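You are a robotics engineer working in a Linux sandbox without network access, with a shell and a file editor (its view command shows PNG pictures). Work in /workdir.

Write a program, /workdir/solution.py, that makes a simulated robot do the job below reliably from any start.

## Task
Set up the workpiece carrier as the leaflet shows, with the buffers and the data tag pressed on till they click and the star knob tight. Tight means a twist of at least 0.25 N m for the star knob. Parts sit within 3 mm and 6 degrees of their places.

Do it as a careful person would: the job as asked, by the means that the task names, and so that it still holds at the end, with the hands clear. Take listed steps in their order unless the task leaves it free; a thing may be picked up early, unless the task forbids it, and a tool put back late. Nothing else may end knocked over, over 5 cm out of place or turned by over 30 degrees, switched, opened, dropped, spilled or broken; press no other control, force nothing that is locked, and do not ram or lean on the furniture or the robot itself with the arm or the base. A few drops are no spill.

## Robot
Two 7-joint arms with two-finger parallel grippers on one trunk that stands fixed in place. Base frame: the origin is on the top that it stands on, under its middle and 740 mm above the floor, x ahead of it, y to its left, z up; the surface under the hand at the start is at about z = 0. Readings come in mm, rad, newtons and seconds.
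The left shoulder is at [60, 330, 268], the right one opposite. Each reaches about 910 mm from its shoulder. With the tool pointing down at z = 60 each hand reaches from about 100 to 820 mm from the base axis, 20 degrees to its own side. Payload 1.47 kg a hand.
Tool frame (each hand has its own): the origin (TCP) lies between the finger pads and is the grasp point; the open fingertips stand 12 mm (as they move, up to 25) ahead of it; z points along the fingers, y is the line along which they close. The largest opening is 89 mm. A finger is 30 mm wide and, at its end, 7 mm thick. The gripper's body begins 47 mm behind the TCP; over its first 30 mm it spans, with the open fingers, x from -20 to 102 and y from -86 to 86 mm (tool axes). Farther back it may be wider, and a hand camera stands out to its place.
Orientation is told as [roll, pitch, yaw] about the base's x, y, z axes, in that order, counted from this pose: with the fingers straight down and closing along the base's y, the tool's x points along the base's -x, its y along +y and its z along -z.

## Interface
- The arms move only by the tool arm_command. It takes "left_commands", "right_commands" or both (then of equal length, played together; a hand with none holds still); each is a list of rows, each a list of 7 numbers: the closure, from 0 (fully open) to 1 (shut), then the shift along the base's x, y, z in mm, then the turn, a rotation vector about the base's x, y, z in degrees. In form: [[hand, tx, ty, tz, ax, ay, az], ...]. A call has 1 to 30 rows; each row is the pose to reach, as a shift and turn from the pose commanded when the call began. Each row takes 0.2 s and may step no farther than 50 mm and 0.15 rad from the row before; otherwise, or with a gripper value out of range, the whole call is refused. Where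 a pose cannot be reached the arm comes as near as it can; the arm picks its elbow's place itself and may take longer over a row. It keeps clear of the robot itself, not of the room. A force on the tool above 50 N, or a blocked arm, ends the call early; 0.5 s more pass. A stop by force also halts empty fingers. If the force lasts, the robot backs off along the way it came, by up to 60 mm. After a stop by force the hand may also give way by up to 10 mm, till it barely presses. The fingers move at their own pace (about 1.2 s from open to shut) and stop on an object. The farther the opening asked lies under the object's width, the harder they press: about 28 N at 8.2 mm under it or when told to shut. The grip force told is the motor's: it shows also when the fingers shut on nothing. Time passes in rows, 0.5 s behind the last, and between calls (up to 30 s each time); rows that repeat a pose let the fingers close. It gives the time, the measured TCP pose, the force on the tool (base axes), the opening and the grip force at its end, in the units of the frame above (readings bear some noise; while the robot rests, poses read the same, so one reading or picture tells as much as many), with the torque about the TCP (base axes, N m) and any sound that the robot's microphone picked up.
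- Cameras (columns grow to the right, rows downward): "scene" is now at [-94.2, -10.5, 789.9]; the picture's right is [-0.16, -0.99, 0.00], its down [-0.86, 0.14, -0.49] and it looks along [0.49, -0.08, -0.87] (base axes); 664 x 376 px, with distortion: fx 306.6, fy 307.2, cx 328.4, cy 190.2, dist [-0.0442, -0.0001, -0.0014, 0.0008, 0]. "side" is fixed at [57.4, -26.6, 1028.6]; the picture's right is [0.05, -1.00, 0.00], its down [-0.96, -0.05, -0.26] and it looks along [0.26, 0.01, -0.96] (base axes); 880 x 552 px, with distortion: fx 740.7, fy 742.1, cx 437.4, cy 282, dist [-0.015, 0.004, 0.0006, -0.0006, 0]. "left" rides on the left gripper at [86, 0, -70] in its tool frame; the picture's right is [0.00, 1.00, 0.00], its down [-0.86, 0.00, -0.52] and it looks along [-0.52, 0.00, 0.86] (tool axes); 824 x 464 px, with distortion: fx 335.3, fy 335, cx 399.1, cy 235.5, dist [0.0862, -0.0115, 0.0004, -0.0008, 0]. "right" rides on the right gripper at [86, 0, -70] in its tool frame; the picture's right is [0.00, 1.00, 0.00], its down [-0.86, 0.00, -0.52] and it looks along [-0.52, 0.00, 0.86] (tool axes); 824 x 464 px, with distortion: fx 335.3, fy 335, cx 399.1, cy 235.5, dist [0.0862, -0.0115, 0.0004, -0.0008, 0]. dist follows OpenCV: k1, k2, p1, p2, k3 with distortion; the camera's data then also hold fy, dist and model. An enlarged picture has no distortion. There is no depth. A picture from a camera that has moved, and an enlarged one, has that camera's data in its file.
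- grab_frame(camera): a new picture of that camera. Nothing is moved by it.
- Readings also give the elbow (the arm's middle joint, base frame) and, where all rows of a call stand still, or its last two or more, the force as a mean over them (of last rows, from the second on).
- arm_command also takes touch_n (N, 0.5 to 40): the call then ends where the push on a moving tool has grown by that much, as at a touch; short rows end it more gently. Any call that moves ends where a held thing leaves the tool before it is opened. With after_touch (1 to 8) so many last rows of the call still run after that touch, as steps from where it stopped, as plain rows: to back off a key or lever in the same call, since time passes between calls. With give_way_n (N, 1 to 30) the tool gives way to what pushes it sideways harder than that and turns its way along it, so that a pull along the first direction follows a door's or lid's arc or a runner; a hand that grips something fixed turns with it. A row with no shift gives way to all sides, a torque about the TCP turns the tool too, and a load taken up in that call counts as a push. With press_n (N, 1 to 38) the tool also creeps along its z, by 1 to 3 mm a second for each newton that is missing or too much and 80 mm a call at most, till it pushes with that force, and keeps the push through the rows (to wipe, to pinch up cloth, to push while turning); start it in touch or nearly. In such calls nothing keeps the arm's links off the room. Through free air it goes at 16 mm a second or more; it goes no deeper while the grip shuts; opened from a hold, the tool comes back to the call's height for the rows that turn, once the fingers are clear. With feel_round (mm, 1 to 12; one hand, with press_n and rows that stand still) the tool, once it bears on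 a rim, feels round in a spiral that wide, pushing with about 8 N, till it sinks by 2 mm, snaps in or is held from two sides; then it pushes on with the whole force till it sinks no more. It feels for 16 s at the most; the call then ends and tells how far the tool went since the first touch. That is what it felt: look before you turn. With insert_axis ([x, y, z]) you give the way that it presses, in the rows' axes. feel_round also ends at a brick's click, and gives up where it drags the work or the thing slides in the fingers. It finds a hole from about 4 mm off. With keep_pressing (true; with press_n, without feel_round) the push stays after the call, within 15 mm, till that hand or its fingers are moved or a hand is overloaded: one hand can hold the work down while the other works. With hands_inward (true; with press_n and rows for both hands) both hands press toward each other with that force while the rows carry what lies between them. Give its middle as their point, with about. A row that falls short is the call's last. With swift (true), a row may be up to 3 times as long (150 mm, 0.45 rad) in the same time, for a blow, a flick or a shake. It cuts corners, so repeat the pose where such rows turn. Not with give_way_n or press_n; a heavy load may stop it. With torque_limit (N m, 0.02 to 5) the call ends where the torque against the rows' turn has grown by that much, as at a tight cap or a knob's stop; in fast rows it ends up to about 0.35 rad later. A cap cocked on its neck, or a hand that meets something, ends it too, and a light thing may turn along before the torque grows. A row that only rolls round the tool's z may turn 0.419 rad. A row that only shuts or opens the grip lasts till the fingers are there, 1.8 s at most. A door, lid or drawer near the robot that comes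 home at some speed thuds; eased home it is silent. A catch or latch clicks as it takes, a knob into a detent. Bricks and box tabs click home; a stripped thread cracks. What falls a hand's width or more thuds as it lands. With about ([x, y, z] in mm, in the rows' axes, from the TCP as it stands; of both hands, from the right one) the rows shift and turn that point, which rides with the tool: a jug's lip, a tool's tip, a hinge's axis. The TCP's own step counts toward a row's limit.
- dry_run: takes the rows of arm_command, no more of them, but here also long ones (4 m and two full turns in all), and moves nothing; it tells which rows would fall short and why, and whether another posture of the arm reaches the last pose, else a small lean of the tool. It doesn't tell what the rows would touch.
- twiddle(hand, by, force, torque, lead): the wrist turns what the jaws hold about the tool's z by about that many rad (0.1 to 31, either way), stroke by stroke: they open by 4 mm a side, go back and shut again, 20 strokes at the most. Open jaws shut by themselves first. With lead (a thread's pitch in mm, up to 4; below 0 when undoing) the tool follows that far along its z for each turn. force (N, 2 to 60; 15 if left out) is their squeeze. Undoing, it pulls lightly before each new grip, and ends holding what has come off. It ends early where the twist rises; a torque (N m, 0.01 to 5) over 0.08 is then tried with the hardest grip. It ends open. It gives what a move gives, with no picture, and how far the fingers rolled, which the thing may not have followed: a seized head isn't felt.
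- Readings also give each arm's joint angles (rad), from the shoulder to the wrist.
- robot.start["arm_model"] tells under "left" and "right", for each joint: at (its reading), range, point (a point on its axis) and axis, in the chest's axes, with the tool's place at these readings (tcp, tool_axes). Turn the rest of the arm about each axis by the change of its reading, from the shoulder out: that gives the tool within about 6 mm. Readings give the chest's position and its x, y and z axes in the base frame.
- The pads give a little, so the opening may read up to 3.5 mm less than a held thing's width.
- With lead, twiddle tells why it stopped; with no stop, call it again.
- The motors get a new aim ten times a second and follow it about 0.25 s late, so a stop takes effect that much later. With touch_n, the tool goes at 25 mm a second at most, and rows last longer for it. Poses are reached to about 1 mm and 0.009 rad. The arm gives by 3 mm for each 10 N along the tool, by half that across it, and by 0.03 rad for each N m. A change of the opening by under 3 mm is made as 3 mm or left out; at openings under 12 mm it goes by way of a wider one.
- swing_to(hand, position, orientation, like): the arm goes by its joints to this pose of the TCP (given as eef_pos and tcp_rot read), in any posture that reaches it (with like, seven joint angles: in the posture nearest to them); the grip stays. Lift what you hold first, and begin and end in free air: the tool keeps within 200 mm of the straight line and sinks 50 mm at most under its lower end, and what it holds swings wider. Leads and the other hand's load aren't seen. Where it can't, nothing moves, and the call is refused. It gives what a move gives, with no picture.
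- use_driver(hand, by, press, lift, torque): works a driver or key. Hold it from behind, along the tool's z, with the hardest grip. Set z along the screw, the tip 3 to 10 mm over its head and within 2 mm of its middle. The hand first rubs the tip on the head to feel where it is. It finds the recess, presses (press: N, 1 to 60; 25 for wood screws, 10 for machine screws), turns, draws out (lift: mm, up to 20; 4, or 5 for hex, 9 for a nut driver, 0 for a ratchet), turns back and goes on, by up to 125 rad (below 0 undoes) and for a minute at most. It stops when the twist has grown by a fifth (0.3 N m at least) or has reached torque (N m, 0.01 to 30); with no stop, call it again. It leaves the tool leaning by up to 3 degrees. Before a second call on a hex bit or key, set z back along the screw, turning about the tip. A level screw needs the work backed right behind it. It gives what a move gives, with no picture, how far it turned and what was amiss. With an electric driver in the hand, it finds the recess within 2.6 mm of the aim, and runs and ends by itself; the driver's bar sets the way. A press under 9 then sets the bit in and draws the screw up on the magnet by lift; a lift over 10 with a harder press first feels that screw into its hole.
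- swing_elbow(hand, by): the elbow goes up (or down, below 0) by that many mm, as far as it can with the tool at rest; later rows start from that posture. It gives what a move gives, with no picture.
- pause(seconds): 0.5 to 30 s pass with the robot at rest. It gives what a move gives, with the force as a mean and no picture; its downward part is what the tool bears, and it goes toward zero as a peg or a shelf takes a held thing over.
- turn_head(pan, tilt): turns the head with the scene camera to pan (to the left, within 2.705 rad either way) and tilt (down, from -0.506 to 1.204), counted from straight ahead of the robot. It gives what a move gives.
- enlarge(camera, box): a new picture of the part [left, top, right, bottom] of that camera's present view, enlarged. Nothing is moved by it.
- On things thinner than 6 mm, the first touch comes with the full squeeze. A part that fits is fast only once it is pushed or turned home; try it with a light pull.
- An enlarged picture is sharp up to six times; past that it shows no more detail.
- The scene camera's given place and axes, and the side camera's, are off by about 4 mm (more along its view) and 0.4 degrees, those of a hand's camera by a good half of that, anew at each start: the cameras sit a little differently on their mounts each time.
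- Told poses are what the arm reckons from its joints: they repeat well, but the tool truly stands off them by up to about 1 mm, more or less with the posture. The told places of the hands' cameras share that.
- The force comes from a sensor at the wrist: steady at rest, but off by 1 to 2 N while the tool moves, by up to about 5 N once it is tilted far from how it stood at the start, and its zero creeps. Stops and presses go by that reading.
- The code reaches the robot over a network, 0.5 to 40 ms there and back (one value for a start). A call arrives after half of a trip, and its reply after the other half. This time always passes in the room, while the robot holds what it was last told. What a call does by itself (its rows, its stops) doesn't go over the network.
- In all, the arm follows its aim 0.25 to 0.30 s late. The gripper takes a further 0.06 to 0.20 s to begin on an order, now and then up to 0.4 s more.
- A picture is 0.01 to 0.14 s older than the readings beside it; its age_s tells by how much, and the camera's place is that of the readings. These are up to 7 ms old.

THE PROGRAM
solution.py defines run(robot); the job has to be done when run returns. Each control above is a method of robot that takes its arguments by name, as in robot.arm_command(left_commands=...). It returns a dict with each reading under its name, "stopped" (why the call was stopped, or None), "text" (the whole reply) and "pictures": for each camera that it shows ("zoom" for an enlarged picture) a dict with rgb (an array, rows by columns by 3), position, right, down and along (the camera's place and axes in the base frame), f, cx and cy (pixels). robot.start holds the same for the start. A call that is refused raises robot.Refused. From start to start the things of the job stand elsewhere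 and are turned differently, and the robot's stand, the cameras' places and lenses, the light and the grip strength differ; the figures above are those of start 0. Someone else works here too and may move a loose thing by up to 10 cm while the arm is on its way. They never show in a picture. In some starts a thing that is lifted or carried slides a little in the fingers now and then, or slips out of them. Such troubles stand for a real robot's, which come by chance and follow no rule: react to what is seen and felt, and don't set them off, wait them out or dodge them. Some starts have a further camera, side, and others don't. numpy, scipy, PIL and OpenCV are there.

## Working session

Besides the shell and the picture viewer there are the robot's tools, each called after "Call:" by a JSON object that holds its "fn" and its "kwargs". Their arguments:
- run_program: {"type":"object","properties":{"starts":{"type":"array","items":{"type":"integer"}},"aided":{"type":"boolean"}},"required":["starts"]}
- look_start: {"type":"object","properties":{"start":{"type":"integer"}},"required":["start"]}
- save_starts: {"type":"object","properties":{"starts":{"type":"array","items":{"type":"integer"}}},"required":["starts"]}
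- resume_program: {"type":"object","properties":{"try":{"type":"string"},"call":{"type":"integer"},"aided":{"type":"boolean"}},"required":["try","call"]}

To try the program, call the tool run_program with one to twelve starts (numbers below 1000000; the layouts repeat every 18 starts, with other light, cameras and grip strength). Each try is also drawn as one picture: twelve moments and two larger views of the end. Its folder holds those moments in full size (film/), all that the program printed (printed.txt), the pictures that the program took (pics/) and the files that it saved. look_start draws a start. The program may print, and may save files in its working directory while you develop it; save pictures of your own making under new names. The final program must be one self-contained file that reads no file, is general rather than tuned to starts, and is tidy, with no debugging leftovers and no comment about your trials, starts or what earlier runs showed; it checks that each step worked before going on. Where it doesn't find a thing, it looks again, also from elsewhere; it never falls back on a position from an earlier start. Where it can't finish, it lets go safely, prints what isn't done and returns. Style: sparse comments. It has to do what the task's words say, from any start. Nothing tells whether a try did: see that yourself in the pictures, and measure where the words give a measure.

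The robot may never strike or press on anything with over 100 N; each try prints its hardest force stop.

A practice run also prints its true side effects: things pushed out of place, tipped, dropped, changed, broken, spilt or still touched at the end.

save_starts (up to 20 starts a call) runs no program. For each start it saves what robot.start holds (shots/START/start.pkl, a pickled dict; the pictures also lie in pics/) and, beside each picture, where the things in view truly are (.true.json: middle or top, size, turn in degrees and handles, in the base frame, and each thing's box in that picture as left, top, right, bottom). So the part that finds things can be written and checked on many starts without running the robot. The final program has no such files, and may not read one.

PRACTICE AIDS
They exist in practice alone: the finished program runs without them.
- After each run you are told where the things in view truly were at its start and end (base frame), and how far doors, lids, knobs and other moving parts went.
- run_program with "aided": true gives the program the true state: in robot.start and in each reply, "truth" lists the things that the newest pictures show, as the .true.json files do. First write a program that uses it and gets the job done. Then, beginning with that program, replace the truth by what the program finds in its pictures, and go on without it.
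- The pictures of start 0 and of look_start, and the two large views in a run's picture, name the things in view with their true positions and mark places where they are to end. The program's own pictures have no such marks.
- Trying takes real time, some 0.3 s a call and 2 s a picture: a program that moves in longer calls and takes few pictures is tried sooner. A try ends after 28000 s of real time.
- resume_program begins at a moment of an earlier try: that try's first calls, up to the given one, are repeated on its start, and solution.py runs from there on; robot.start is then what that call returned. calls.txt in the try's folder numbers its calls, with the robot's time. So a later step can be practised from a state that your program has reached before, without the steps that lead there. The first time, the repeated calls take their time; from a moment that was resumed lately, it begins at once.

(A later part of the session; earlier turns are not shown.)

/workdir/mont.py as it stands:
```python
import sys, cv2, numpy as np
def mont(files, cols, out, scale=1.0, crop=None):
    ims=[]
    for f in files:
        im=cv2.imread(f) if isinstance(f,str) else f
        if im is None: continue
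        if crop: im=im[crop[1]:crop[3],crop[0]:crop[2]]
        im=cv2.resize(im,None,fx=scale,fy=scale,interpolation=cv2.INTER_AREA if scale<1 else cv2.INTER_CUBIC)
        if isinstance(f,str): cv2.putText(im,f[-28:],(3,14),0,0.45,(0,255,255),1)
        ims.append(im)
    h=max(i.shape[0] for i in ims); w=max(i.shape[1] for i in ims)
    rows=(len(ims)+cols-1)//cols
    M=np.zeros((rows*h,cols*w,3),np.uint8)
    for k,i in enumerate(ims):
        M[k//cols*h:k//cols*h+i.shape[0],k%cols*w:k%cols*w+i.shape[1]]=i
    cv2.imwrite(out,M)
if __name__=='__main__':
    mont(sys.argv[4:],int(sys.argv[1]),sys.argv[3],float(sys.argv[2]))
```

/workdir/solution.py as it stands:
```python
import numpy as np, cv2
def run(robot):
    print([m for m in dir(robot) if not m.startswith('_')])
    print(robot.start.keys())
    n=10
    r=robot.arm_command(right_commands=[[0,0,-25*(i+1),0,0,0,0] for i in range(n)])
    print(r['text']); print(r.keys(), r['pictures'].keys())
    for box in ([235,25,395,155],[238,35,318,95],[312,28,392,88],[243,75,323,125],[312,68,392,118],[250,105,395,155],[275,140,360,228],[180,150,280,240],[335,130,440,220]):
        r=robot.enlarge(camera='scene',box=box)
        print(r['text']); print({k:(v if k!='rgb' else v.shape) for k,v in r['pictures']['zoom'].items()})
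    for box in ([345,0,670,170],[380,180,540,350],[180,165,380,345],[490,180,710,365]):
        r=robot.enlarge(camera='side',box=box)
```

View /workdir/v/a.png

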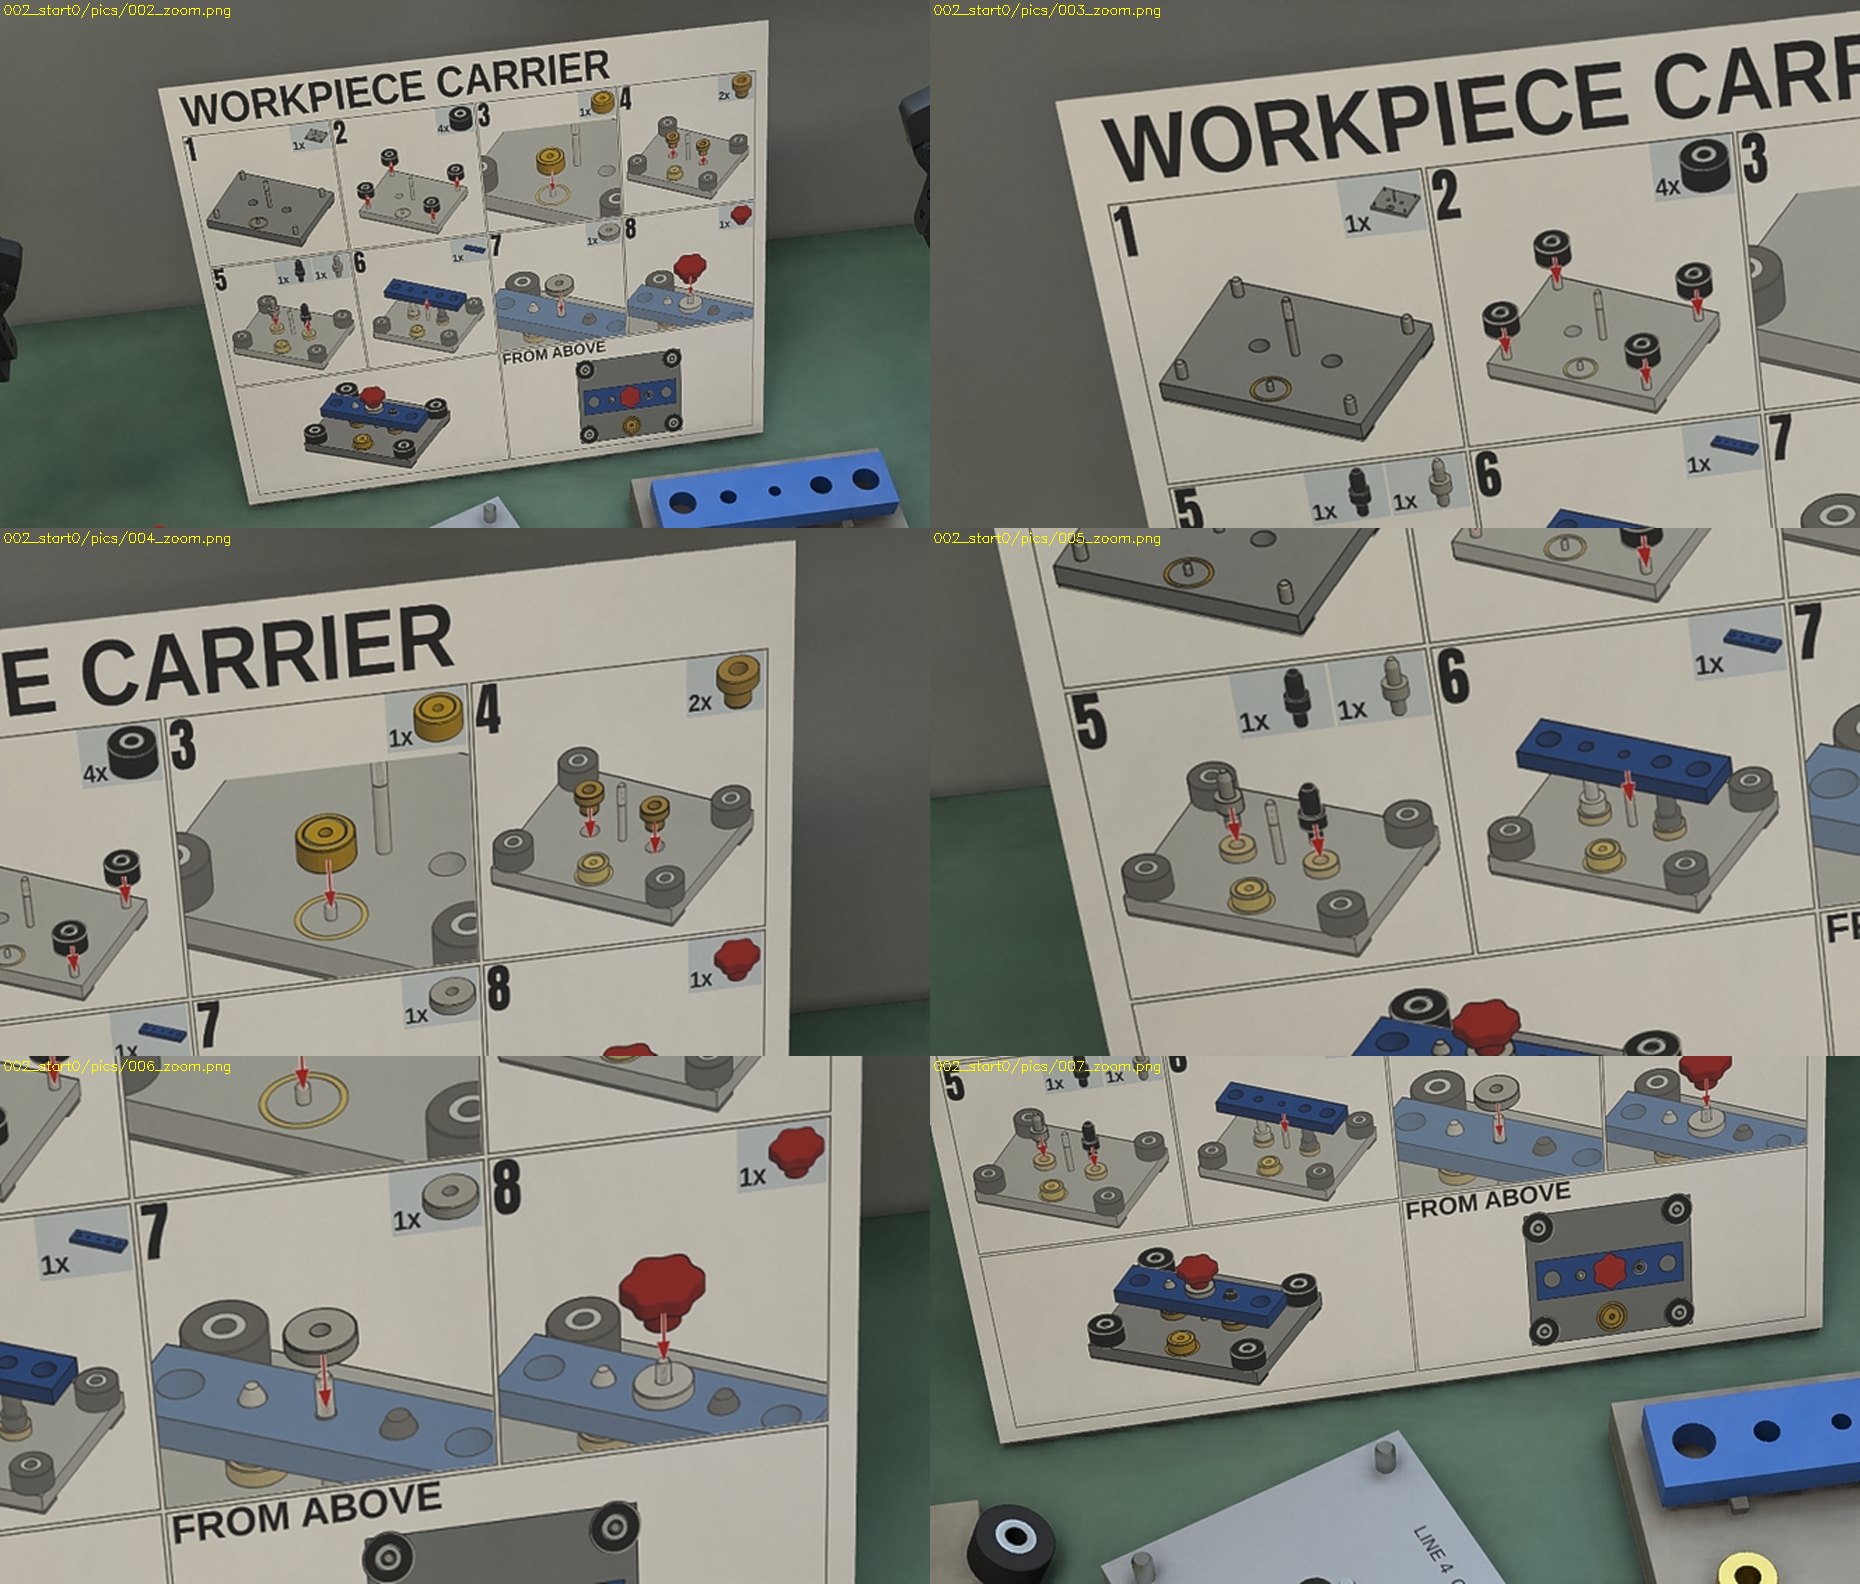

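View /workdir/v/b.png

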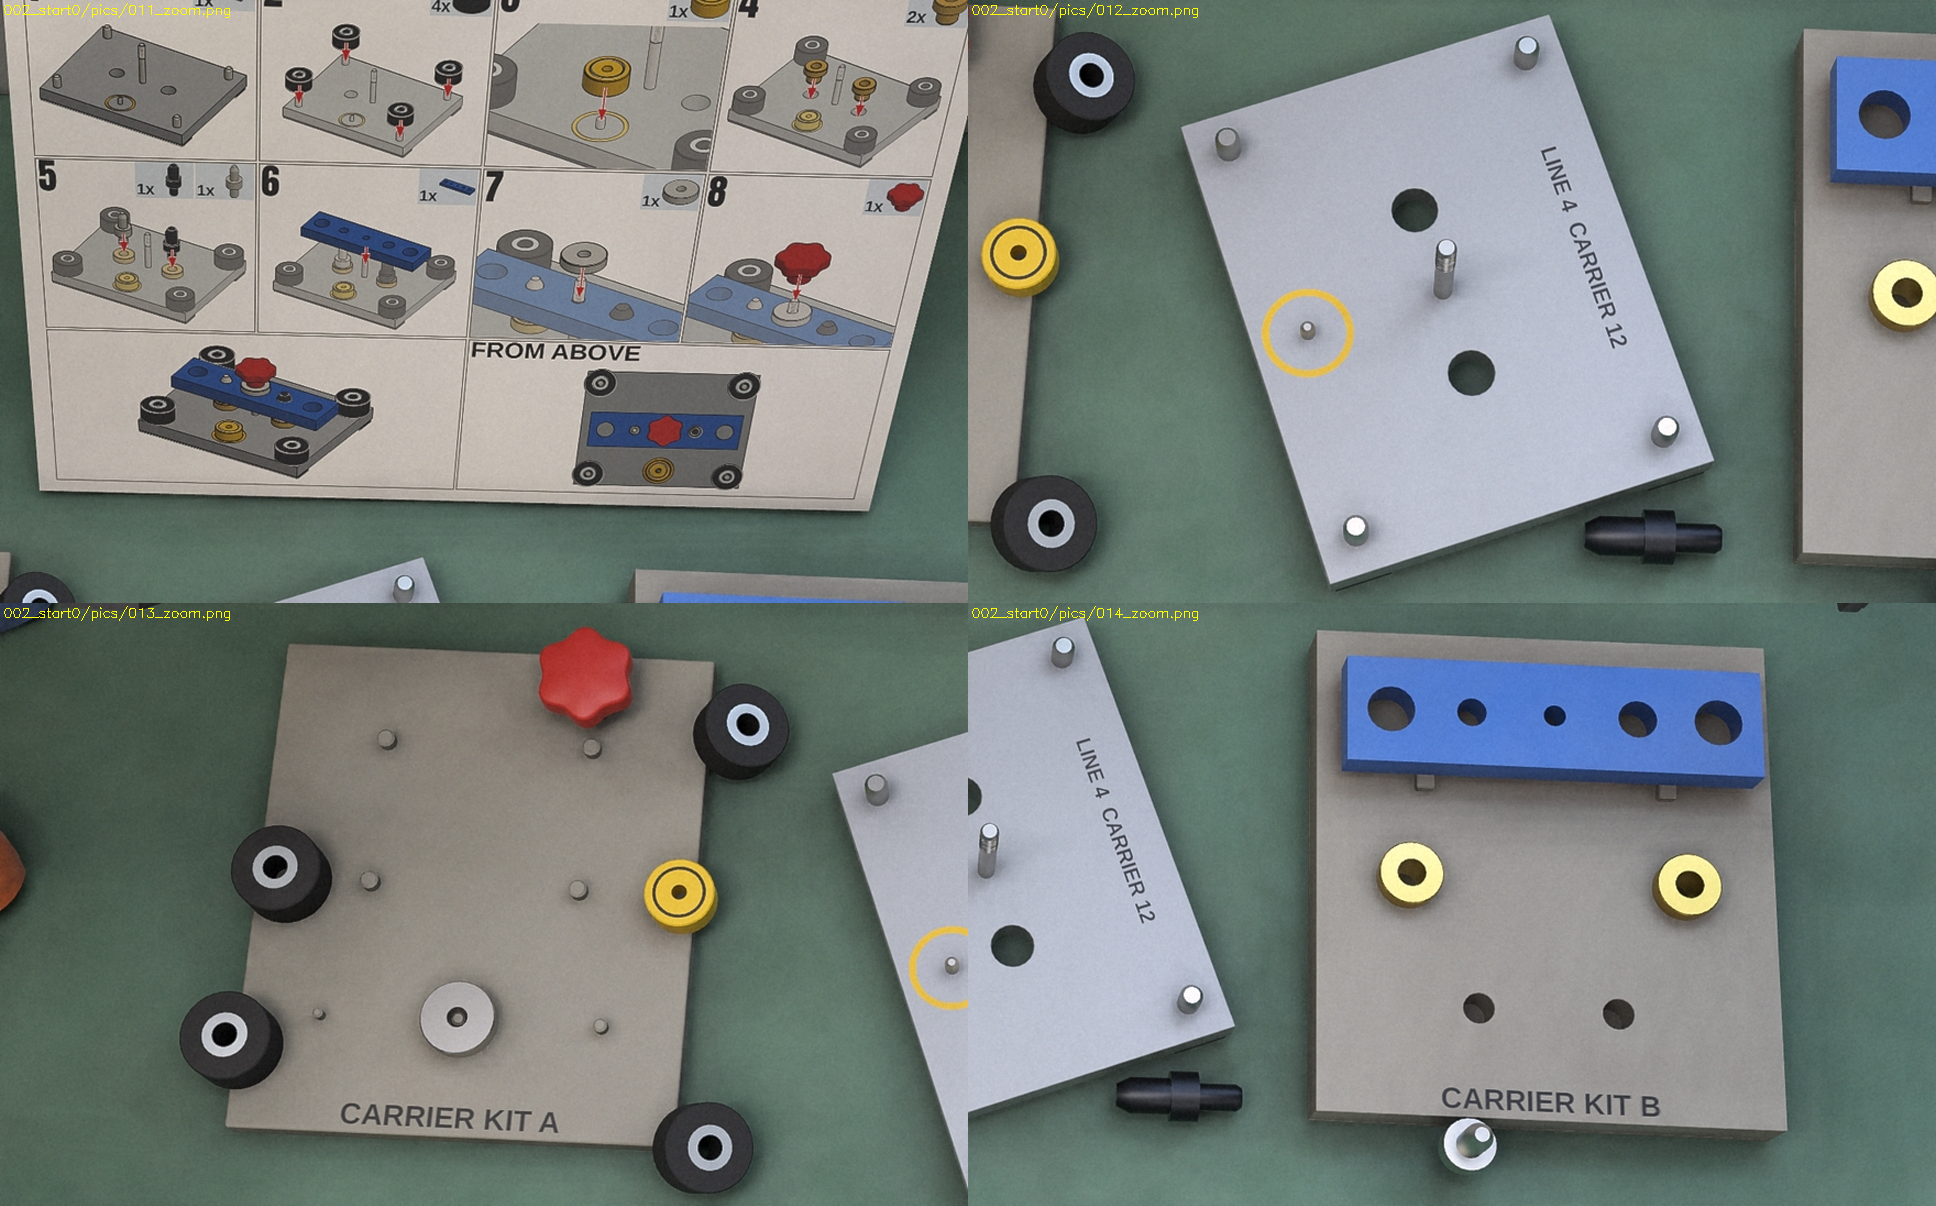

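View /workdir/runs/002_start0/film.png

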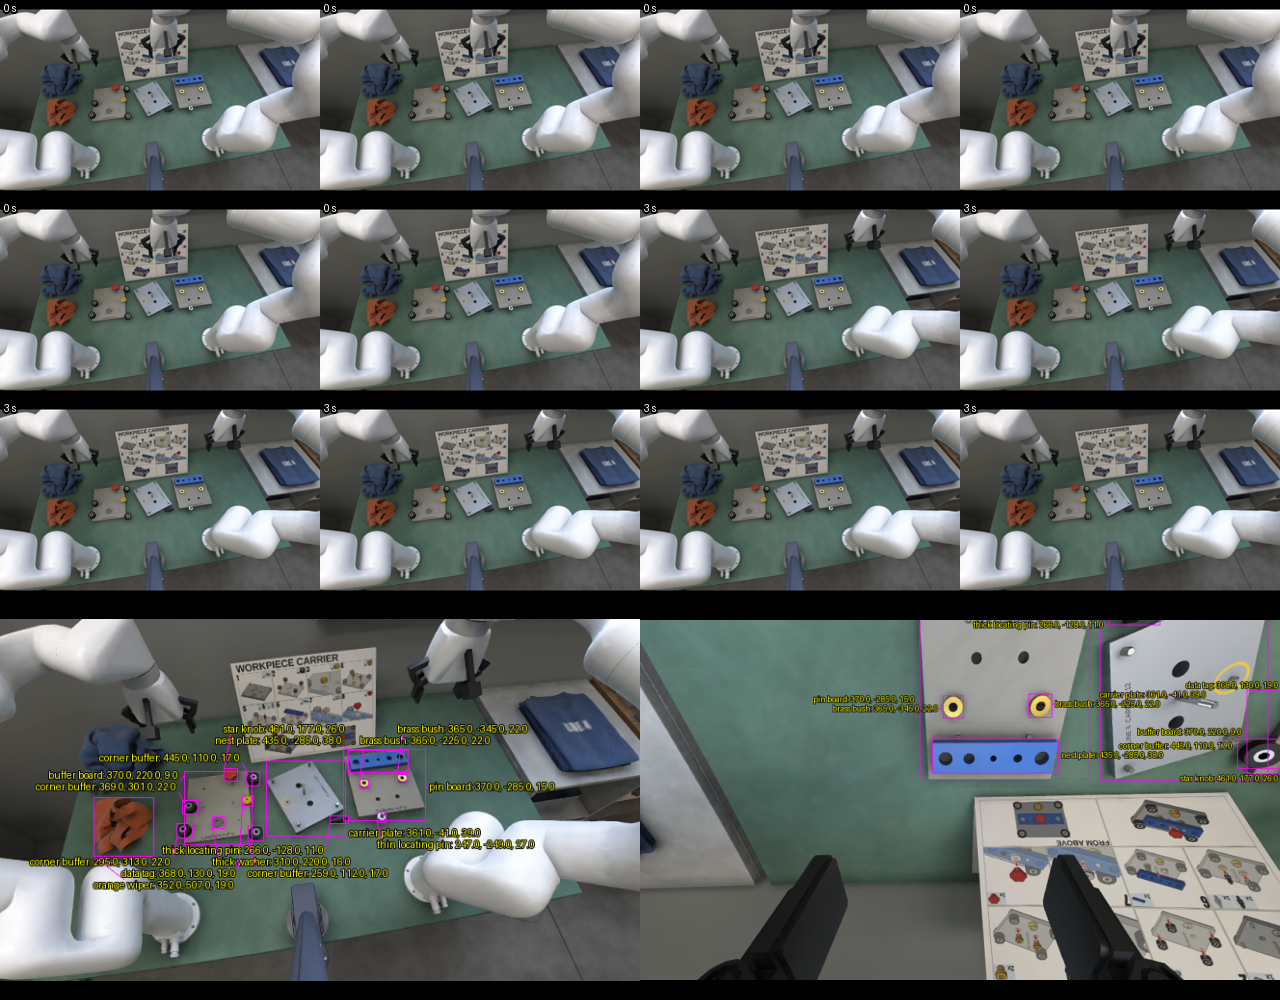

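```bash
cd /workdir; python3 - <<'E'
import pickle,numpy as np
np.set_printoptions(precision=2,suppress=True,linewidth=200)
for s in range(18):
    d=pickle.load(open(f'shots/{s}/start.pkl','rb'))
    P=d['pictures']
    print(s,d['left_eef_pos'],d['right_eef_pos'],d['head pan, tilt'],P['scene']['position'],P['scene']['f'],P['side']['position'] if 'side' in P else None, P['left']['f'],P['right']['f'],P['left']['cx'],P['left']['rgb'].shape, d['chest position'], d['arm_model']['left']['point'][0])
    print('    ',d['left_joint angles'],d['right_joint angles'])
E
python3 -c "import torch" ; python3 -c "import mujoco"; python3 -c "import sklearn"; which gcc g++ cc; pip list 2>/dev/null | head -50
```

```text
0 [463.0, 266.0, 247.6] [378.7, -101.7, 342.8] [-0.159, 1.056] [-94.2 -10.5 789.9] 306.6 [  57.4  -26.6 1028.6] 335.3 335.3 399.1 (464, 824, 3) [0.1, -0.0, 268.1] [60.0, 330.0, 0.0]
     [1.473, -0.586, -1.105, 2.185, -0.543, 1.288, -2.531] [0.878, -0.3, -0.216, 2.011, -0.063, 1.424, -2.459]
1 [432.6, 163.3, 300.1] [395.5, -240.2, 271.8] [-0.229, 1.051] [-94.6 -15.3 790.3] 329.2 [  49.1  -27.4 1038.3] 335.3 335.3 399.1 (464, 824, 3) [0.1, 0.0, 268.0] [60.0, 330.0, 0.0]
     [0.695, -0.248, -0.243, 2.084, -0.061, 1.299, -2.669] [1.311, -0.707, -0.812, 2.311, -0.501, 1.388, -2.407]
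2 [473.4, 428.5, 247.1] [381.5, -87.3, 301.9] [0.037, 1.079] [-94.9   2.4 788.5] 300.7 [ -82.4 -117.3 1045.4] 335.3 335.3 399.1 (464, 824, 3) [0.2, 0.0, 267.9] [60.0, 330.0, 0.0]
     [-1.478, -0.401, 1.107, 2.143, 0.38, 1.211, 2.595] [0.777, -0.26, -0.115, 2.096, -0.031, 1.304, -2.468]
3 [401.8, 388.0, 333.7] [388.6, -49.2, 287.2] [0.009, 1.148] [-99.8   0.4 784. ] 289.4 [ 110.5   34.3 1073.8] 335.3 335.3 399.1 (464, 824, 3) [-0.2, 0.1, 268.0] [60.0, 330.0, 0.0]
     [-0.955, -0.567, 0.586, 2.155, 0.304, 1.478, 2.669] [0.616, -0.157, 0.086, 2.04, 0.014, 1.258, -2.445]
4 [381.3, 262.1, 333.9] [461.4, -35.0, 249.5] [0.045, 1.122] [-97.9   2.8 785.7] 333.2 [  30.9  135.3 1033. ] 335.3 335.3 399.1 (464, 824, 3) [-0.0, -0.0, 267.9] [60.0, 330.0, 0.0]
     [1.173, -0.714, -0.665, 2.19, -0.415, 1.552, -2.494] [0.421, 0.084, 0.222, 1.881, -0.019, 1.178, -2.492]
5 [448.4, 487.0, 348.5] [459.9, 52.3, 245.5] [0.171, 1.11] [-97.9  10.8 786.4] 263.8 [ 382.7  391.1 1058.3] 335.3 335.3 399.1 (464, 824, 3) [0.0, -0.0, 267.9] [60.0, 330.0, 0.0]
     [-0.906, -0.227, 0.456, 1.908, 0.099, 1.438, 2.669] [0.698, 0.271, 0.073, 1.649, -0.021, 1.222, -2.365]
6 [398.1, 236.7, 265.3] [459.7, -52.6, 248.3] [-0.241, 1.089] [-97.5 -15.4 787.8] 291.3 [ 105.5   71.8 1044.4] 335.3 335.3 399.1 (464, 824, 3) [-0.0, -0.1, 267.9] [60.0, 330.0, 0.0]
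     [1.222, -0.632, -0.766, 2.325, -0.436, 1.326, -2.468] [0.464, 0.044, 0.147, 1.93, -0.007, 1.166, -2.529]
7 [392.5, 245.3, 275.0] [458.6, -62.9, 245.3] [-0.093, 1.108] [-97.2  -5.8 786.5] 310.5 [  67.2  103.  1018.2] 335.3 335.3 399.1 (464, 824, 3) [0.0, -0.1, 268.1] [60.0, 330.0, 0.0]
     [1.389, -0.792, -0.846, 2.306, -0.569, 1.449, -2.346] [0.494, 0.023, 0.098, 1.965, -0.002, 1.155, -2.55]
8 [366.4, 282.4, 349.1] [387.5, -57.1, 300.8] [-0.162, 1.045] [-93.5 -10.8 790.6] 280.4 [ -49.2  -96.4 1024.9] 335.3 335.3 399.1 (464, 824, 3) [0.0, -0.1, 268.0] [60.0, 330.0, 0.0]
     [1.4, -0.932, -0.726, 2.161, -0.567, 1.74, -2.334] [0.621, -0.18, 0.068, 2.023, 0.012, 1.297, -2.457]
9 [400.5, 232.4, 269.7] [388.5, -53.8, 352.8] [-0.236, 1.096] [-97.9 -15.  787.2] 332.0 [   6.6   -8.2 1056.7] 335.3 335.3 399.1 (464, 824, 3) [0.0, 0.0, 268.0] [60.0, 330.0, 0.0]
     [1.286, -0.649, -0.801, 2.302, -0.461, 1.349, -2.435] [0.627, -0.166, 0.066, 1.862, 0.009, 1.443, -2.454]
10 [353.7, 371.2, 348.1] [389.7, -37.1, 281.0] [-0.133, 1.094] [-96.4  -8.6 787.4] 291.7 [  -9.4  -75.7 1021.2] 335.3 335.3 399.1 (464, 824, 3) [0.1, -0.1, 268.1] [60.0, 330.0, 0.0]
     [-0.806, -0.707, 0.442, 2.232, 0.281, 1.567, 2.677] [0.651, -0.122, 0.072, 2.023, 0.01, 1.244, -2.423]
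11 [439.5, 304.0, 255.6] [459.7, -58.3, 274.5] [0.094, 1.134] [-99.    5.7 784.9] 265.1 [   4.    -6.8 1040.2] 335.3 335.3 399.1 (464, 824, 3) [0.2, 0.1, 268.0] [60.0, 330.0, 0.0]
     [0.895, -0.436, -0.717, 2.274, -0.298, 1.22, -2.808] [0.531, 0.019, 0.066, 1.885, -0.002, 1.237, -2.543]
12 [474.5, 353.0, 256.4] [382.8, -83.1, 286.8] [-0.002, 1.127] [-98.4  -0.1 785.3] 332.5 [-63.2 -79.3 993.1] 335.3 335.3 399.1 (464, 824, 3) [0.0, -0.1, 268.1] [60.0, 330.0, 0.0]
     [-1.134, -0.372, 0.958, 2.161, 0.321, 1.22, 2.815] [0.771, -0.244, -0.106, 2.126, -0.028, 1.258, -2.464]
13 [416.9, 200.6, 263.9] [446.3, -122.7, 244.2] [-0.021, 1.082] [-95.   -1.3 788.2] 313.8 [  48.4   88.9 1039.2] 335.3 335.3 399.1 (464, 824, 3) [-0.0, -0.1, 268.0] [60.0, 330.0, 0.0]
     [0.661, -0.339, -0.278, 2.265, -0.096, 1.206, -2.707] [0.634, -0.115, -0.136, 2.119, -0.017, 1.136, -2.635]
14 [373.9, 520.8, 349.0] [460.2, 43.7, 247.4] [-0.012, 1.138] [-99.   -0.8 784.8] 275.2 [ -79.2  107.4 1093.9] 335.3 335.3 399.1 (464, 824, 3) [0.1, -0.1, 268.0] [60.0, 330.0, 0.0]
     [-0.801, -0.384, 0.202, 2.065, 0.077, 1.454, 2.522] [0.635, 0.251, 0.133, 1.672, -0.033, 1.22, -2.368]
15 [414.6, 314.1, 299.1] [382.3, -85.3, 340.5] [-0.016, 1.065] [-93.9  -1.1 789.4] 332.4 [ -57.3  104.9 1005.9] 335.3 335.3 399.1 (464, 824, 3) [-0.0, -0.1, 267.9] [60.0, 330.0, 0.0]
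     [1.112, -0.674, -0.801, 2.217, -0.468, 1.449, -2.644] [0.789, -0.253, -0.12, 1.979, -0.03, 1.414, -2.464]
16 [367.8, 281.6, 323.3] [462.7, -3.6, 339.6] [0.105, 1.161] [-101.     6.2  783.3] 278.9 [  14.1  -30.4 1044. ] 335.3 335.3 399.1 (464, 824, 3) [0.0, -0.0, 267.9] [60.0, 330.0, 0.0]
     [0.656, -0.625, -0.363, 2.283, -0.211, 1.454, -2.759] [0.497, 0.143, 0.204, 1.552, -0.03, 1.45, -2.44]
17 [441.2, 450.7, 353.4] [462.5, 15.9, 285.8] [0.106, 1.103] [-96.9   6.7 786.8] 267.9 [  63.5  154.1 1072. ] 335.3 335.3 399.1 (464, 824, 3) [-0.1, -0.0, 268.0] [60.0, 330.0, 0.0]
     [-0.97, -0.318, 0.552, 1.95, 0.166, 1.466, 2.683] [0.555, 0.183, 0.171, 1.653, -0.031, 1.311, -2.409]Traceback (most recent call last):
  File "<string>", line 1, in <module>
    import torch
ModuleNotFoundError: No module named 'torch'
Traceback (most recent call last):
  File "<string>", line 1, in <module>
    import sklearn
ModuleNotFoundError: No module named 'sklearn'
which: no gcc in (/usr/local/sbin:/usr/local/bin:/usr/sbin:/usr/bin:/sbin:/bin)
which: no g++ in (/usr/local/sbin:/usr/local/bin:/usr/sbin:/usr/bin:/sbin:/bin)
which: no cc in (/usr/local/sbin:/usr/local/bin:/usr/sbin:/usr/bin:/sbin:/bin)
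```

```bash
cd /workdir; mkdir -p src
cat > src/kin0.py <<'E'
import numpy as np, cv2
from scipy.spatial.transform import Rotation
DOWN = np.diag([-1.0, 1.0, -1.0])
def rot(v): return cv2.Rodrigues(np.asarray(v, float))[0]
def rotvec(R): return Rotation.from_matrix(R).as_rotvec()
def tool(yaw=0.0, lean=0.0):
    return rot([0,0,np.radians(yaw)]) @ rot([0,np.radians(lean),0]) @ DOWN
class Chain:
    def __init__(s, m, chest):
        s.at=np.array(m['at']); s.lim=np.array(m['range']); s.pt=np.array(m['point'])+chest
        s.ax=np.array(m['axis']); s.ax/=np.linalg.norm(s.ax,axis=1)[:,None]
        s.p=np.array(m['tcp'])+chest; s.R=Rotation.from_matrix(np.array(m['tool_axes']).T).as_matrix()
    def fk(s,q):
        R=np.eye(3); t=np.zeros(3); P=[];A=[]
        for i in range(7):
            P.append(R@s.pt[i]+t); A.append(R@s.ax[i])
            Ri=rot(s.ax[i]*(q[i]-s.at[i])); t=t+R@(s.pt[i]-Ri@s.pt[i]); R=R@Ri
        return R@s.p+t, R@s.R, np.array(P), np.array(A)
    def ik(s,p,R,q0,w=None):
        q=np.array(q0,float)
        W=np.array([1,1,.3,1,1,1,1.]) 
        for it in range(60):
            p1,R1,P,A=s.fk(q)
            e=np.r_[(p-p1)/300,rotvec(R@R1.T)]
            if np.abs(e).max()<1e-4: return q
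            J=np.vstack([np.cross(A,p1-P).T/300,A.T])*W
            d=W*(J.T@np.linalg.solve(J@J.T+1e-3*np.eye(6),e))
            q+=d*min(1,0.4/np.abs(d).max())
        return None
E
python3 - <<'E'
import sys; sys.path.insert(0,'src')
from kin0 import *
import pickle
np.set_printoptions(precision=2,suppress=True,linewidth=200)
d=pickle.load(open('shots/0/start.pkl','rb'))
print(tool(0,31), 'cam along', tool(0,31)@[-0.52,0,0.86])
for h in ('left','right'):
    c=Chain(d['arm_model'][h],np.array(d['chest position']))
    print(h,c.fk(np.zeros(7)))
    for s in (2,5,16):
        e=pickle.load(open(f'shots/{s}/start.pkl','rb'))
        print(c.fk(e[h+'_joint angles'])[0], e[h+'_eef_pos'])
    q0=np.array([0,0,0,2,0,1.2,0.])
    for p in ([400,330,50],[300,0,50],[200,330,50],[107,197,30],[300,-100,50]):
        p=np.array(p,float)
        if h=='right': p[1]*=-1
        for yaw in (-90,0,90,180):
            q0[0]=np.arctan2(p[1]-c.pt[0][1],p[0]-60)*c.ax[0][2]
            print(p,yaw,c.ik(p,tool(yaw),q0))
E
```

```text
[[-0.86  0.   -0.52]
 [ 0.    1.    0.  ]
 [ 0.52  0.   -0.86]] cam along [ 0.  0. -1.]
left (array([ -41.02,  330.08, 1150.42]), array([[-1.,  0., -0.],
       [-0., -1.,  0.],
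       [-0.,  0.,  1.]]), array([[  60.1 ,  330.  ,  268.1 ],
       [  60.1 ,  330.  ,  268.1 ],
       [  60.13,  330.04,  561.13],
       [ 112.56,  330.03,  561.16],
       [  35.05,  330.13,  903.69],
       [  35.05,  330.13,  903.69],
       [ -40.97,  330.07, 1000.62]]), array([[ 0.,  0., -1.],
       [-0.,  1.,  0.],
       [ 0., -0., -1.],
       [-0.,  1., -0.],
       [ 0., -0., -1.],
       [-0.,  1., -0.],
       [ 0., -0., -1.]]))
[473.73 427.95 247.25] [473.4, 428.5, 247.1]
[448.3  487.58 348.93] [448.4, 487.0, 348.5]
[367.69 281.74 323.32] [367.8, 281.6, 323.3]
[400. 330.  50.] -90 [-0.01 -0.06  0.01  2.71  0.    0.48  1.57]
[400. 330.  50.] 0 [-0.02 -0.06  0.02  2.71  0.    0.48  3.14]
[400. 330.  50.] 90 [ 0.01 -0.06 -0.01  2.71 -0.    0.48 -1.57]
[400. 330.  50.] 180 [ 0.   -0.06  0.    2.71 -0.    0.48  0.  ]
[300.   0.  50.] -90 [ 0.95  0.13 -0.    2.47  0.    0.54  2.51]
[300.   0.  50.] 0 [ 0.94  0.13  0.    2.47 -0.    0.54 -2.2 ]
[300.   0.  50.] 90 [ 0.94  0.13 -0.    2.47  0.    0.54 -0.63]
[300.   0.  50.] 180 [ 0.94  0.13  0.    2.47 -0.    0.54  0.94]
[200. 330.  50.] -90 [-0.   -1.39  0.04  3.4   0.04  1.13  1.55]
[200. 330.  50.] 0 [-0.01 -1.39  0.09  3.4   0.1   1.14  3.1 ]
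[200. 330.  50.] 90 [ 0.01 -1.39 -0.04  3.4  -0.04  1.13 -1.55]
[200. 330.  50.] 180 [ 0.   -1.39  0.    3.4  -0.    1.14  0.  ]
[107. 197.  30.] -90 [ 1.23 -1.2   0.08  3.42  0.09  0.92  2.77]
[107. 197.  30.] 0 [ 1.23 -1.2  -0.05  3.42 -0.06  0.92 -1.89]
[107. 197.  30.] 90 [ 1.23 -1.2  -0.01  3.42 -0.01  0.92 -0.34]
[107. 197.  30.] 180 [ 1.23 -1.2   0.03  3.42  0.04  0.92  1.22]
[ 300. -100.   50.] -90 [ 1.09  0.35 -0.03  2.15  0.02  0.64  2.62]
[ 300. -100.   50.] 0 [ 1.04  0.35  0.02  2.15 -0.01  0.64 -2.07]
[ 300. -100.   50.] 90 [ 1.06  0.35  0.    2.15 -0.    0.64 -0.51]
[ 300. -100.   50.] 180 [ 1.07  0.35 -0.01  2.15  0.    0.64  1.06]
right (array([ -40.94, -330.03, 1150.43]), array([[-1., -0.,  0.],
       [ 0., -1.,  0.],
       [ 0.,  0.,  1.]]), array([[  60.1 , -330.  ,  268.1 ],
       [  60.1 , -330.  ,  268.1 ],
       [  60.1 , -330.07,  561.1 ],
       [ 112.63, -329.96,  561.12],
       [  35.14, -330.02,  903.57],
       [  35.14, -330.02,  903.57],
       [ -40.9 , -330.01, 1000.63]]), array([[ 0.,  0.,  1.],
       [ 0.,  1.,  0.],
       [ 0., -0.,  1.],
       [ 0.,  1., -0.],
       [ 0., -0.,  1.],
       [ 0.,  1.,  0.],
       [ 0.,  0.,  1.]]))
[381.6  -87.33 302.29] [381.5, -87.3, 301.9]
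[460.64  51.74 245.47] [459.9, 52.3, 245.5]
[462.6   -3.59 339.39] [462.7, -3.6, 339.6]
[ 400. -330.   50.] -90 [ 0.01 -0.06 -0.01  2.71 -0.    0.49 -1.57]
[ 400. -330.   50.] 0 [-0.02 -0.06  0.02  2.71  0.    0.49  3.14]
[ 400. -330.   50.] 90 [-0.01 -0.06  0.01  2.71  0.    0.49  1.57]
[ 400. -330.   50.] 180 [ 0.   -0.06  0.    2.71  0.    0.49  0.  ]
[300.  -0.  50.] -90 [ 0.94  0.13 -0.    2.47  0.    0.54 -0.63]
[300.  -0.  50.] 0 [ 0.94  0.13  0.    2.47 -0.    0.54 -2.2 ]
[300.  -0.  50.] 90 [ 0.95  0.13 -0.    2.47  0.    0.54  2.51]
[300.  -0.  50.] 180 [ 0.94  0.13  0.    2.47 -0.    0.54  0.94]
[ 200. -330.   50.] -90 [ 0.01 -1.4  -0.04  3.4  -0.04  1.14 -1.55]
[ 200. -330.   50.] 0 [-0.01 -1.39  0.09  3.4   0.1   1.14  3.1 ]
[ 200. -330.   50.] 90 [-0.   -1.39  0.04  3.4   0.04  1.13  1.55]
[ 200. -330.   50.] 180 [ 0.   -1.4   0.    3.4   0.    1.14  0.  ]
[ 107. -197.   30.] -90 [ 1.23 -1.2  -0.01  3.42 -0.01  0.92 -0.34]
[ 107. -197.   30.] 0 [ 1.23 -1.2  -0.05  3.42 -0.06  0.92 -1.89]
[ 107. -197.   30.] 90 [ 1.23 -1.2   0.08  3.42  0.09  0.92  2.77]
[ 107. -197.   30.] 180 [ 1.23 -1.2   0.03  3.42  0.04  0.92  1.22]
[300. 100.  50.] -90 [ 1.06  0.35  0.    2.15 -0.    0.64 -0.51]
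[300. 100.  50.] 0 [ 1.04  0.35  0.02  2.15 -0.01  0.64 -2.07]
[300. 100.  50.] 90 [ 1.09  0.35 -0.03  2.15  0.02  0.64  2.62]
[300. 100.  50.] 180 [ 1.07  0.35 -0.01  2.15  0.    0.64  1.06]
```

```bash
cd /workdir; cat > src/exp1.py <<'E'
np.set_printoptions(precision=3,suppress=True,linewidth=200)
def rpy(R): return Rotation.from_matrix(R@DOWN).as_euler('xyz')
def pose(r,h): return np.array(r[h+'_eef_pos']), Rotation.from_euler('xyz',r[h+'_tcp_rot']).as_matrix()@DOWN
def natural(c,p,R):
    w=p-247*R[:,2]
    q0=np.array([np.arctan2(w[1]-c.pt[0][1],w[0]-60)*c.ax[0][2],0,0,2,0,1.2,0.])
    q=c.ik(p,R,q0); q[6]=(q[6]+np.pi)%(2*np.pi)-np.pi
    return q
def rows(p0,R0,p1,R1,g,step=45):
    v=rotvec(R1@R0.T); d=p1-p0
    n=int(max(1,np.ceil(np.linalg.norm(d)/step),np.ceil(np.linalg.norm(v)/0.14)))
    return [[g,*(d*(i+1)/n),*np.degrees(v*(i+1)/n)] for i in range(n)]
def run(robot):
    r=robot.start
    C={h:Chain(r['arm_model'][h],np.array(r['chest position'])) for h in ('left','right')}
    def show(h,tag):
        print(tag,h,'t',r['time'],r[h+'_eef_pos'],r[h+'_tcp_rot'],r[h+'_joint angles'],r[h+'_wrist_force'],r[h+'_finger_gap'],r['stopped'], r['text'].split('time:')[0])
    def swing(h,p,R):
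        nonlocal r
        p=np.array(p,float); q=natural(C[h],p,R)
        try:
            r=robot.swing_to(hand=h,position=list(p),orientation=list(rpy(R)),like=list(q))
        except robot.Refused as e: print('REFUSED',e)
        print('want',p,rpy(R),q); show(h,'swing')
    def move(h,p,R,g=0,dry=False,**k):
        nonlocal r
        p=np.array(p,float)
        rw=rows(*pose(r,h),p,R,g)
        if dry:
            d=robot.dry_run(**{h+'_commands':rw}); print('DRY',p,{a:b for a,b in d.items()}); return
        r=robot.arm_command(**{h+'_commands':rw},**k); print('want',p,rpy(R)); show(h,'move')
    for h,s in (('left',1),('right',-1)):
        p,R=pose(r,h); move(h,[p[0]-30,p[1],380],R)
    for h,s in (('left',1),('right',-1)):
        swing(h,[330,s*560,380],tool(180+s*40,0))
    for box in ([170,130,290,250],[260,120,380,240]):
        robot.enlarge(camera='scene',box=box)
    robot.grab_frame(camera='scene')
    swing('left',[280,230,380],tool(180,25))
    robot.grab_frame(camera='left')
    swing('right',[280,-230,380],tool(180,25))
    robot.grab_frame(camera='right')
    move('right',[160,-349,40],tool(180,0),dry=True)
    move('right',[160,-349,40],tool(0,45),dry=True)
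    move('right',[250,-349,40],tool(180,0),dry=True)
    move('left',[300,-230,380],tool(180,25),dry=True)
    # face to face
    swing('left',[300,100,220],tool(90,-90)@rot([0,0,np.pi]))
    swing('right',[300,-100,220],tool(-90,-90)@rot([0,0,np.pi]))
    robot.grab_frame(camera='left'); robot.grab_frame(camera='scene')
    for y in (40,30,26):
        move('left',[300,y,220],pose(r,'left')[1],g=0.8)
        move('right',[300,-y,220],pose(r,'right')[1],g=0.7)
    robot.grab_frame(camera='left'); robot.enlarge(camera='scene',box=[260,100,380,200])
    move('right',[300,-40,220],pose(r,'right')[1],g=0.7)
    move('right',[300,-150,220],pose(r,'right')[1],g=0.7)
    move('right',[300,-160,200],tool(90,0),g=0.5)
    robot.grab_frame(camera='left'); 
    move('right',[300,-160,200],tool(180,0),g=0.5)
    robot.grab_frame(camera='left'); 
E
cat src/kin0.py src/exp1.py > solution.py
```

```text
(no output)
```

Call:
{"fn": "run_program", "kwargs": {"starts": [2]}}

```text
start 2: the program ran to its end; ended at 28 s after 33 calls; force stops 0; side effects: none; picture: runs/003_start2/film.png
truly, at the start (base frame, mm): carrier plate middle [340.0, -18.0, 39.0], turned 161.0 degrees; brass bush middle [308.0, -399.0, 12.0], turned 81.0 degrees; thin locating pin middle [197.0, -316.0, 27.0], turned 140.0 degrees; brass bush middle [445.0, -313.0, 12.0], turned -7.0 degrees; thick locating pin middle [309.0, -173.0, 27.0], turned -99.0 degrees; nest plate middle [385.0, -285.0, 38.0], turned -90.0 degrees; thick washer middle [275.0, 258.0, 16.0], turned -98.0 degrees; corner buffer middle [419.0, 328.0, 22.0], turned 99.0 degrees; corner buffer middle [441.0, 161.0, 19.0], turned -109.0 degrees; corner buffer middle [341.0, 295.0, 22.0], turned 82.0 degrees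; corner buffer middle [329.0, 173.0, 22.0], turned -52.0 degrees; star knob middle [260.0, 175.0, 26.0], turned 174.0 degrees; data tag middle [283.0, 318.0, 19.0], turned 82.0 degrees; blue t-shirt middle [522.0, 526.0, 46.0], its own corners (two of the hem, then the upper outer ends) [[423.0, 569.0, 2.0], [455.0, 550.0, 1.0], [425.0, 486.0, 31.0], [425.0, 501.0, 4.0]], the middle of its top edge [580.0, 504.0, 79.0], 13% lying open; leaflet middle [577.0, -40.0, 133.0], turned -91.0 degrees; orange wiper middle [302.0, 507.0, 19.0], its own corners [[203.0, 486.0, 26.0], [215.0, 563.0, 1.0], [401.0, 606.0, 1.0], [273.0, 462.0, 10.0]], 28% lying open
truly, at the end (base frame, mm): carrier plate middle [340.0, -18.0, 39.0], turned 161.0 degrees; brass bush middle [308.0, -399.0, 12.0], turned 81.0 degrees; thin locating pin middle [197.0, -316.0, 27.0], turned 140.0 degrees; brass bush middle [445.0, -313.0, 12.0], turned -7.0 degrees; thick locating pin middle [309.0, -173.0, 27.0], turned -99.0 degrees; nest plate middle [385.0, -285.0, 38.0], turned -90.0 degrees; thick washer middle [275.0, 258.0, 16.0], turned -98.0 degrees; corner buffer middle [419.0, 328.0, 22.0], turned 99.0 degrees; corner buffer middle [441.0, 161.0, 19.0], turned -109.0 degrees; corner buffer middle [341.0, 295.0, 22.0], turned 82.0 degrees; corner buffer middle [329.0, 173.0, 22.0], turned -52.0 degrees; star knob middle [260.0, 175.0, 26.0], turned 174.0 degrees; data tag middle [283.0, 318.0, 19.0], turned 82.0 degrees; leaflet middle [577.0, -40.0, 133.0], turned -91.0 degrees; buffer board middle [335.0, 250.0, 9.0], turned -98.0 degrees; pin board middle [320.0, -285.0, 15.0], turned -90.0 degrees
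-1.8, 1.5] 88.9 None 
solution.py:78: UserWarning: Gimbal lock detected. Setting third angle to zero since it is not possible to uniquely determine all angles.
  swing('right',[300,-100,220],tool(-90,-90)@rot([0,0,np.pi]))
REFUSED it found no way there; nothing moved
want [ 300. -100.  220.] [-1.571  1.571  0.   ] [ 1.148  0.65   0.009  1.679 -0.571  2.3    2.743]
swing right t 17.5 [279.6, -230.5, 379.9] [0.0, 0.438, -3.142] [0.592, -1.133, 0.042, 2.524, -0.213, 1.391, 0.618] [0.1, 0.1, -0.3] 88.9 None 
want [300.  40. 220.] [-2.894  1.571  1.822]
move left t 20.0 [299.3, 39.9, 219.2] [-2.869, 1.571, 1.84] [1.74, 1.002, -0.784, 1.422, -0.333, 2.229, 2.269] [-0.7, -2.2, 1.8] 17.3 None 
want [300. -40. 220.] [0.    0.438 3.141]
move right t 21.3 [280.3, -226.7, 377.5] [0.002, 0.438, -3.142] [0.592, -1.126, 0.051, 2.527, -0.209, 1.382, 0.625] [-0.2, 0.2, -0.1] 26.3 None 
want [300.  30. 220.] [ 0.323  1.571 -1.25 ]
move left t 21.9 [299.3, 40.1, 219.3] [-2.817, 1.571, 1.894] [1.738, 1.002, -0.784, 1.422, -0.333, 2.229, 2.269] [-0.5, -2.3, 1.8] 17.3 stopped in row 1 (left hand): the arm was blocked (arm near the other arm); the commanded pose is now the measured one 
want [300. -30. 220.] [0.002 0.438 3.141]
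move right t 22.7 [280.3, -226.7, 377.6] [0.002, 0.438, -3.142] [0.592, -1.126, 0.051, 2.527, -0.209, 1.382, 0.625] [-0.1, 0.1, -0.1] 26.3 None 
want [300.  26. 220.] [-2.814  1.57   1.897]
move left t 23.4 [299.6, 25.9, 220.0] [-2.524, 1.571, 2.187] [1.716, 1.044, -0.777, 1.335, -0.33, 2.269, 2.248] [-0.8, -2.1, 1.7] 17.3 None 
want [300. -26. 220.] [0.002 0.438 3.141]
move right t 24.2 [280.3, -226.7, 377.6] [0.002, 0.438, -3.142] [0.592, -1.126, 0.051, 2.527, -0.209, 1.382, 0.625] [-0.1, 0.2, -0.1] 26.3 None 
want [300. -40. 220.] [0.002 0.438 3.141]
move right t 25.1 [280.4, -226.7, 377.6] [0.002, 0.438, -3.142] [0.592, -1.126, 0.051, 2.527, -0.209, 1.382, 0.625] [-0.1, 0.2, -0.1] 26.3 None 
want [ 300. -150.  220.] [0.002 0.438 3.141]
move right t 25.8 [280.3, -226.7, 377.6] [0.002, 0.438, -3.142] [0.592, -1.126, 0.051, 2.527, -0.209, 1.382, 0.625] [-0.1, 0.2, -0.2] 26.3 None 
want [ 300. -160.  200.] [0.    0.    1.571]
move right t 27.1 [280.3, -226.7, 377.5] [0.002, 0.438, -3.142] [0.592, -1.126, 0.051, 2.527, -0.209, 1.382, 0.625] [-0.1, 0.1, -0.1] 44.3 None 
want [ 300. -160.  200.] [0.    0.    3.142]
move right t 27.9 [280.3, -226.7, 377.5] [0.002, 0.438, -3.142] [0.592, -1.126, 0.051, 2.527, -0.209, 1.382, 0.625] [-0.1, 0.1, -0.1] 44.3 None
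```

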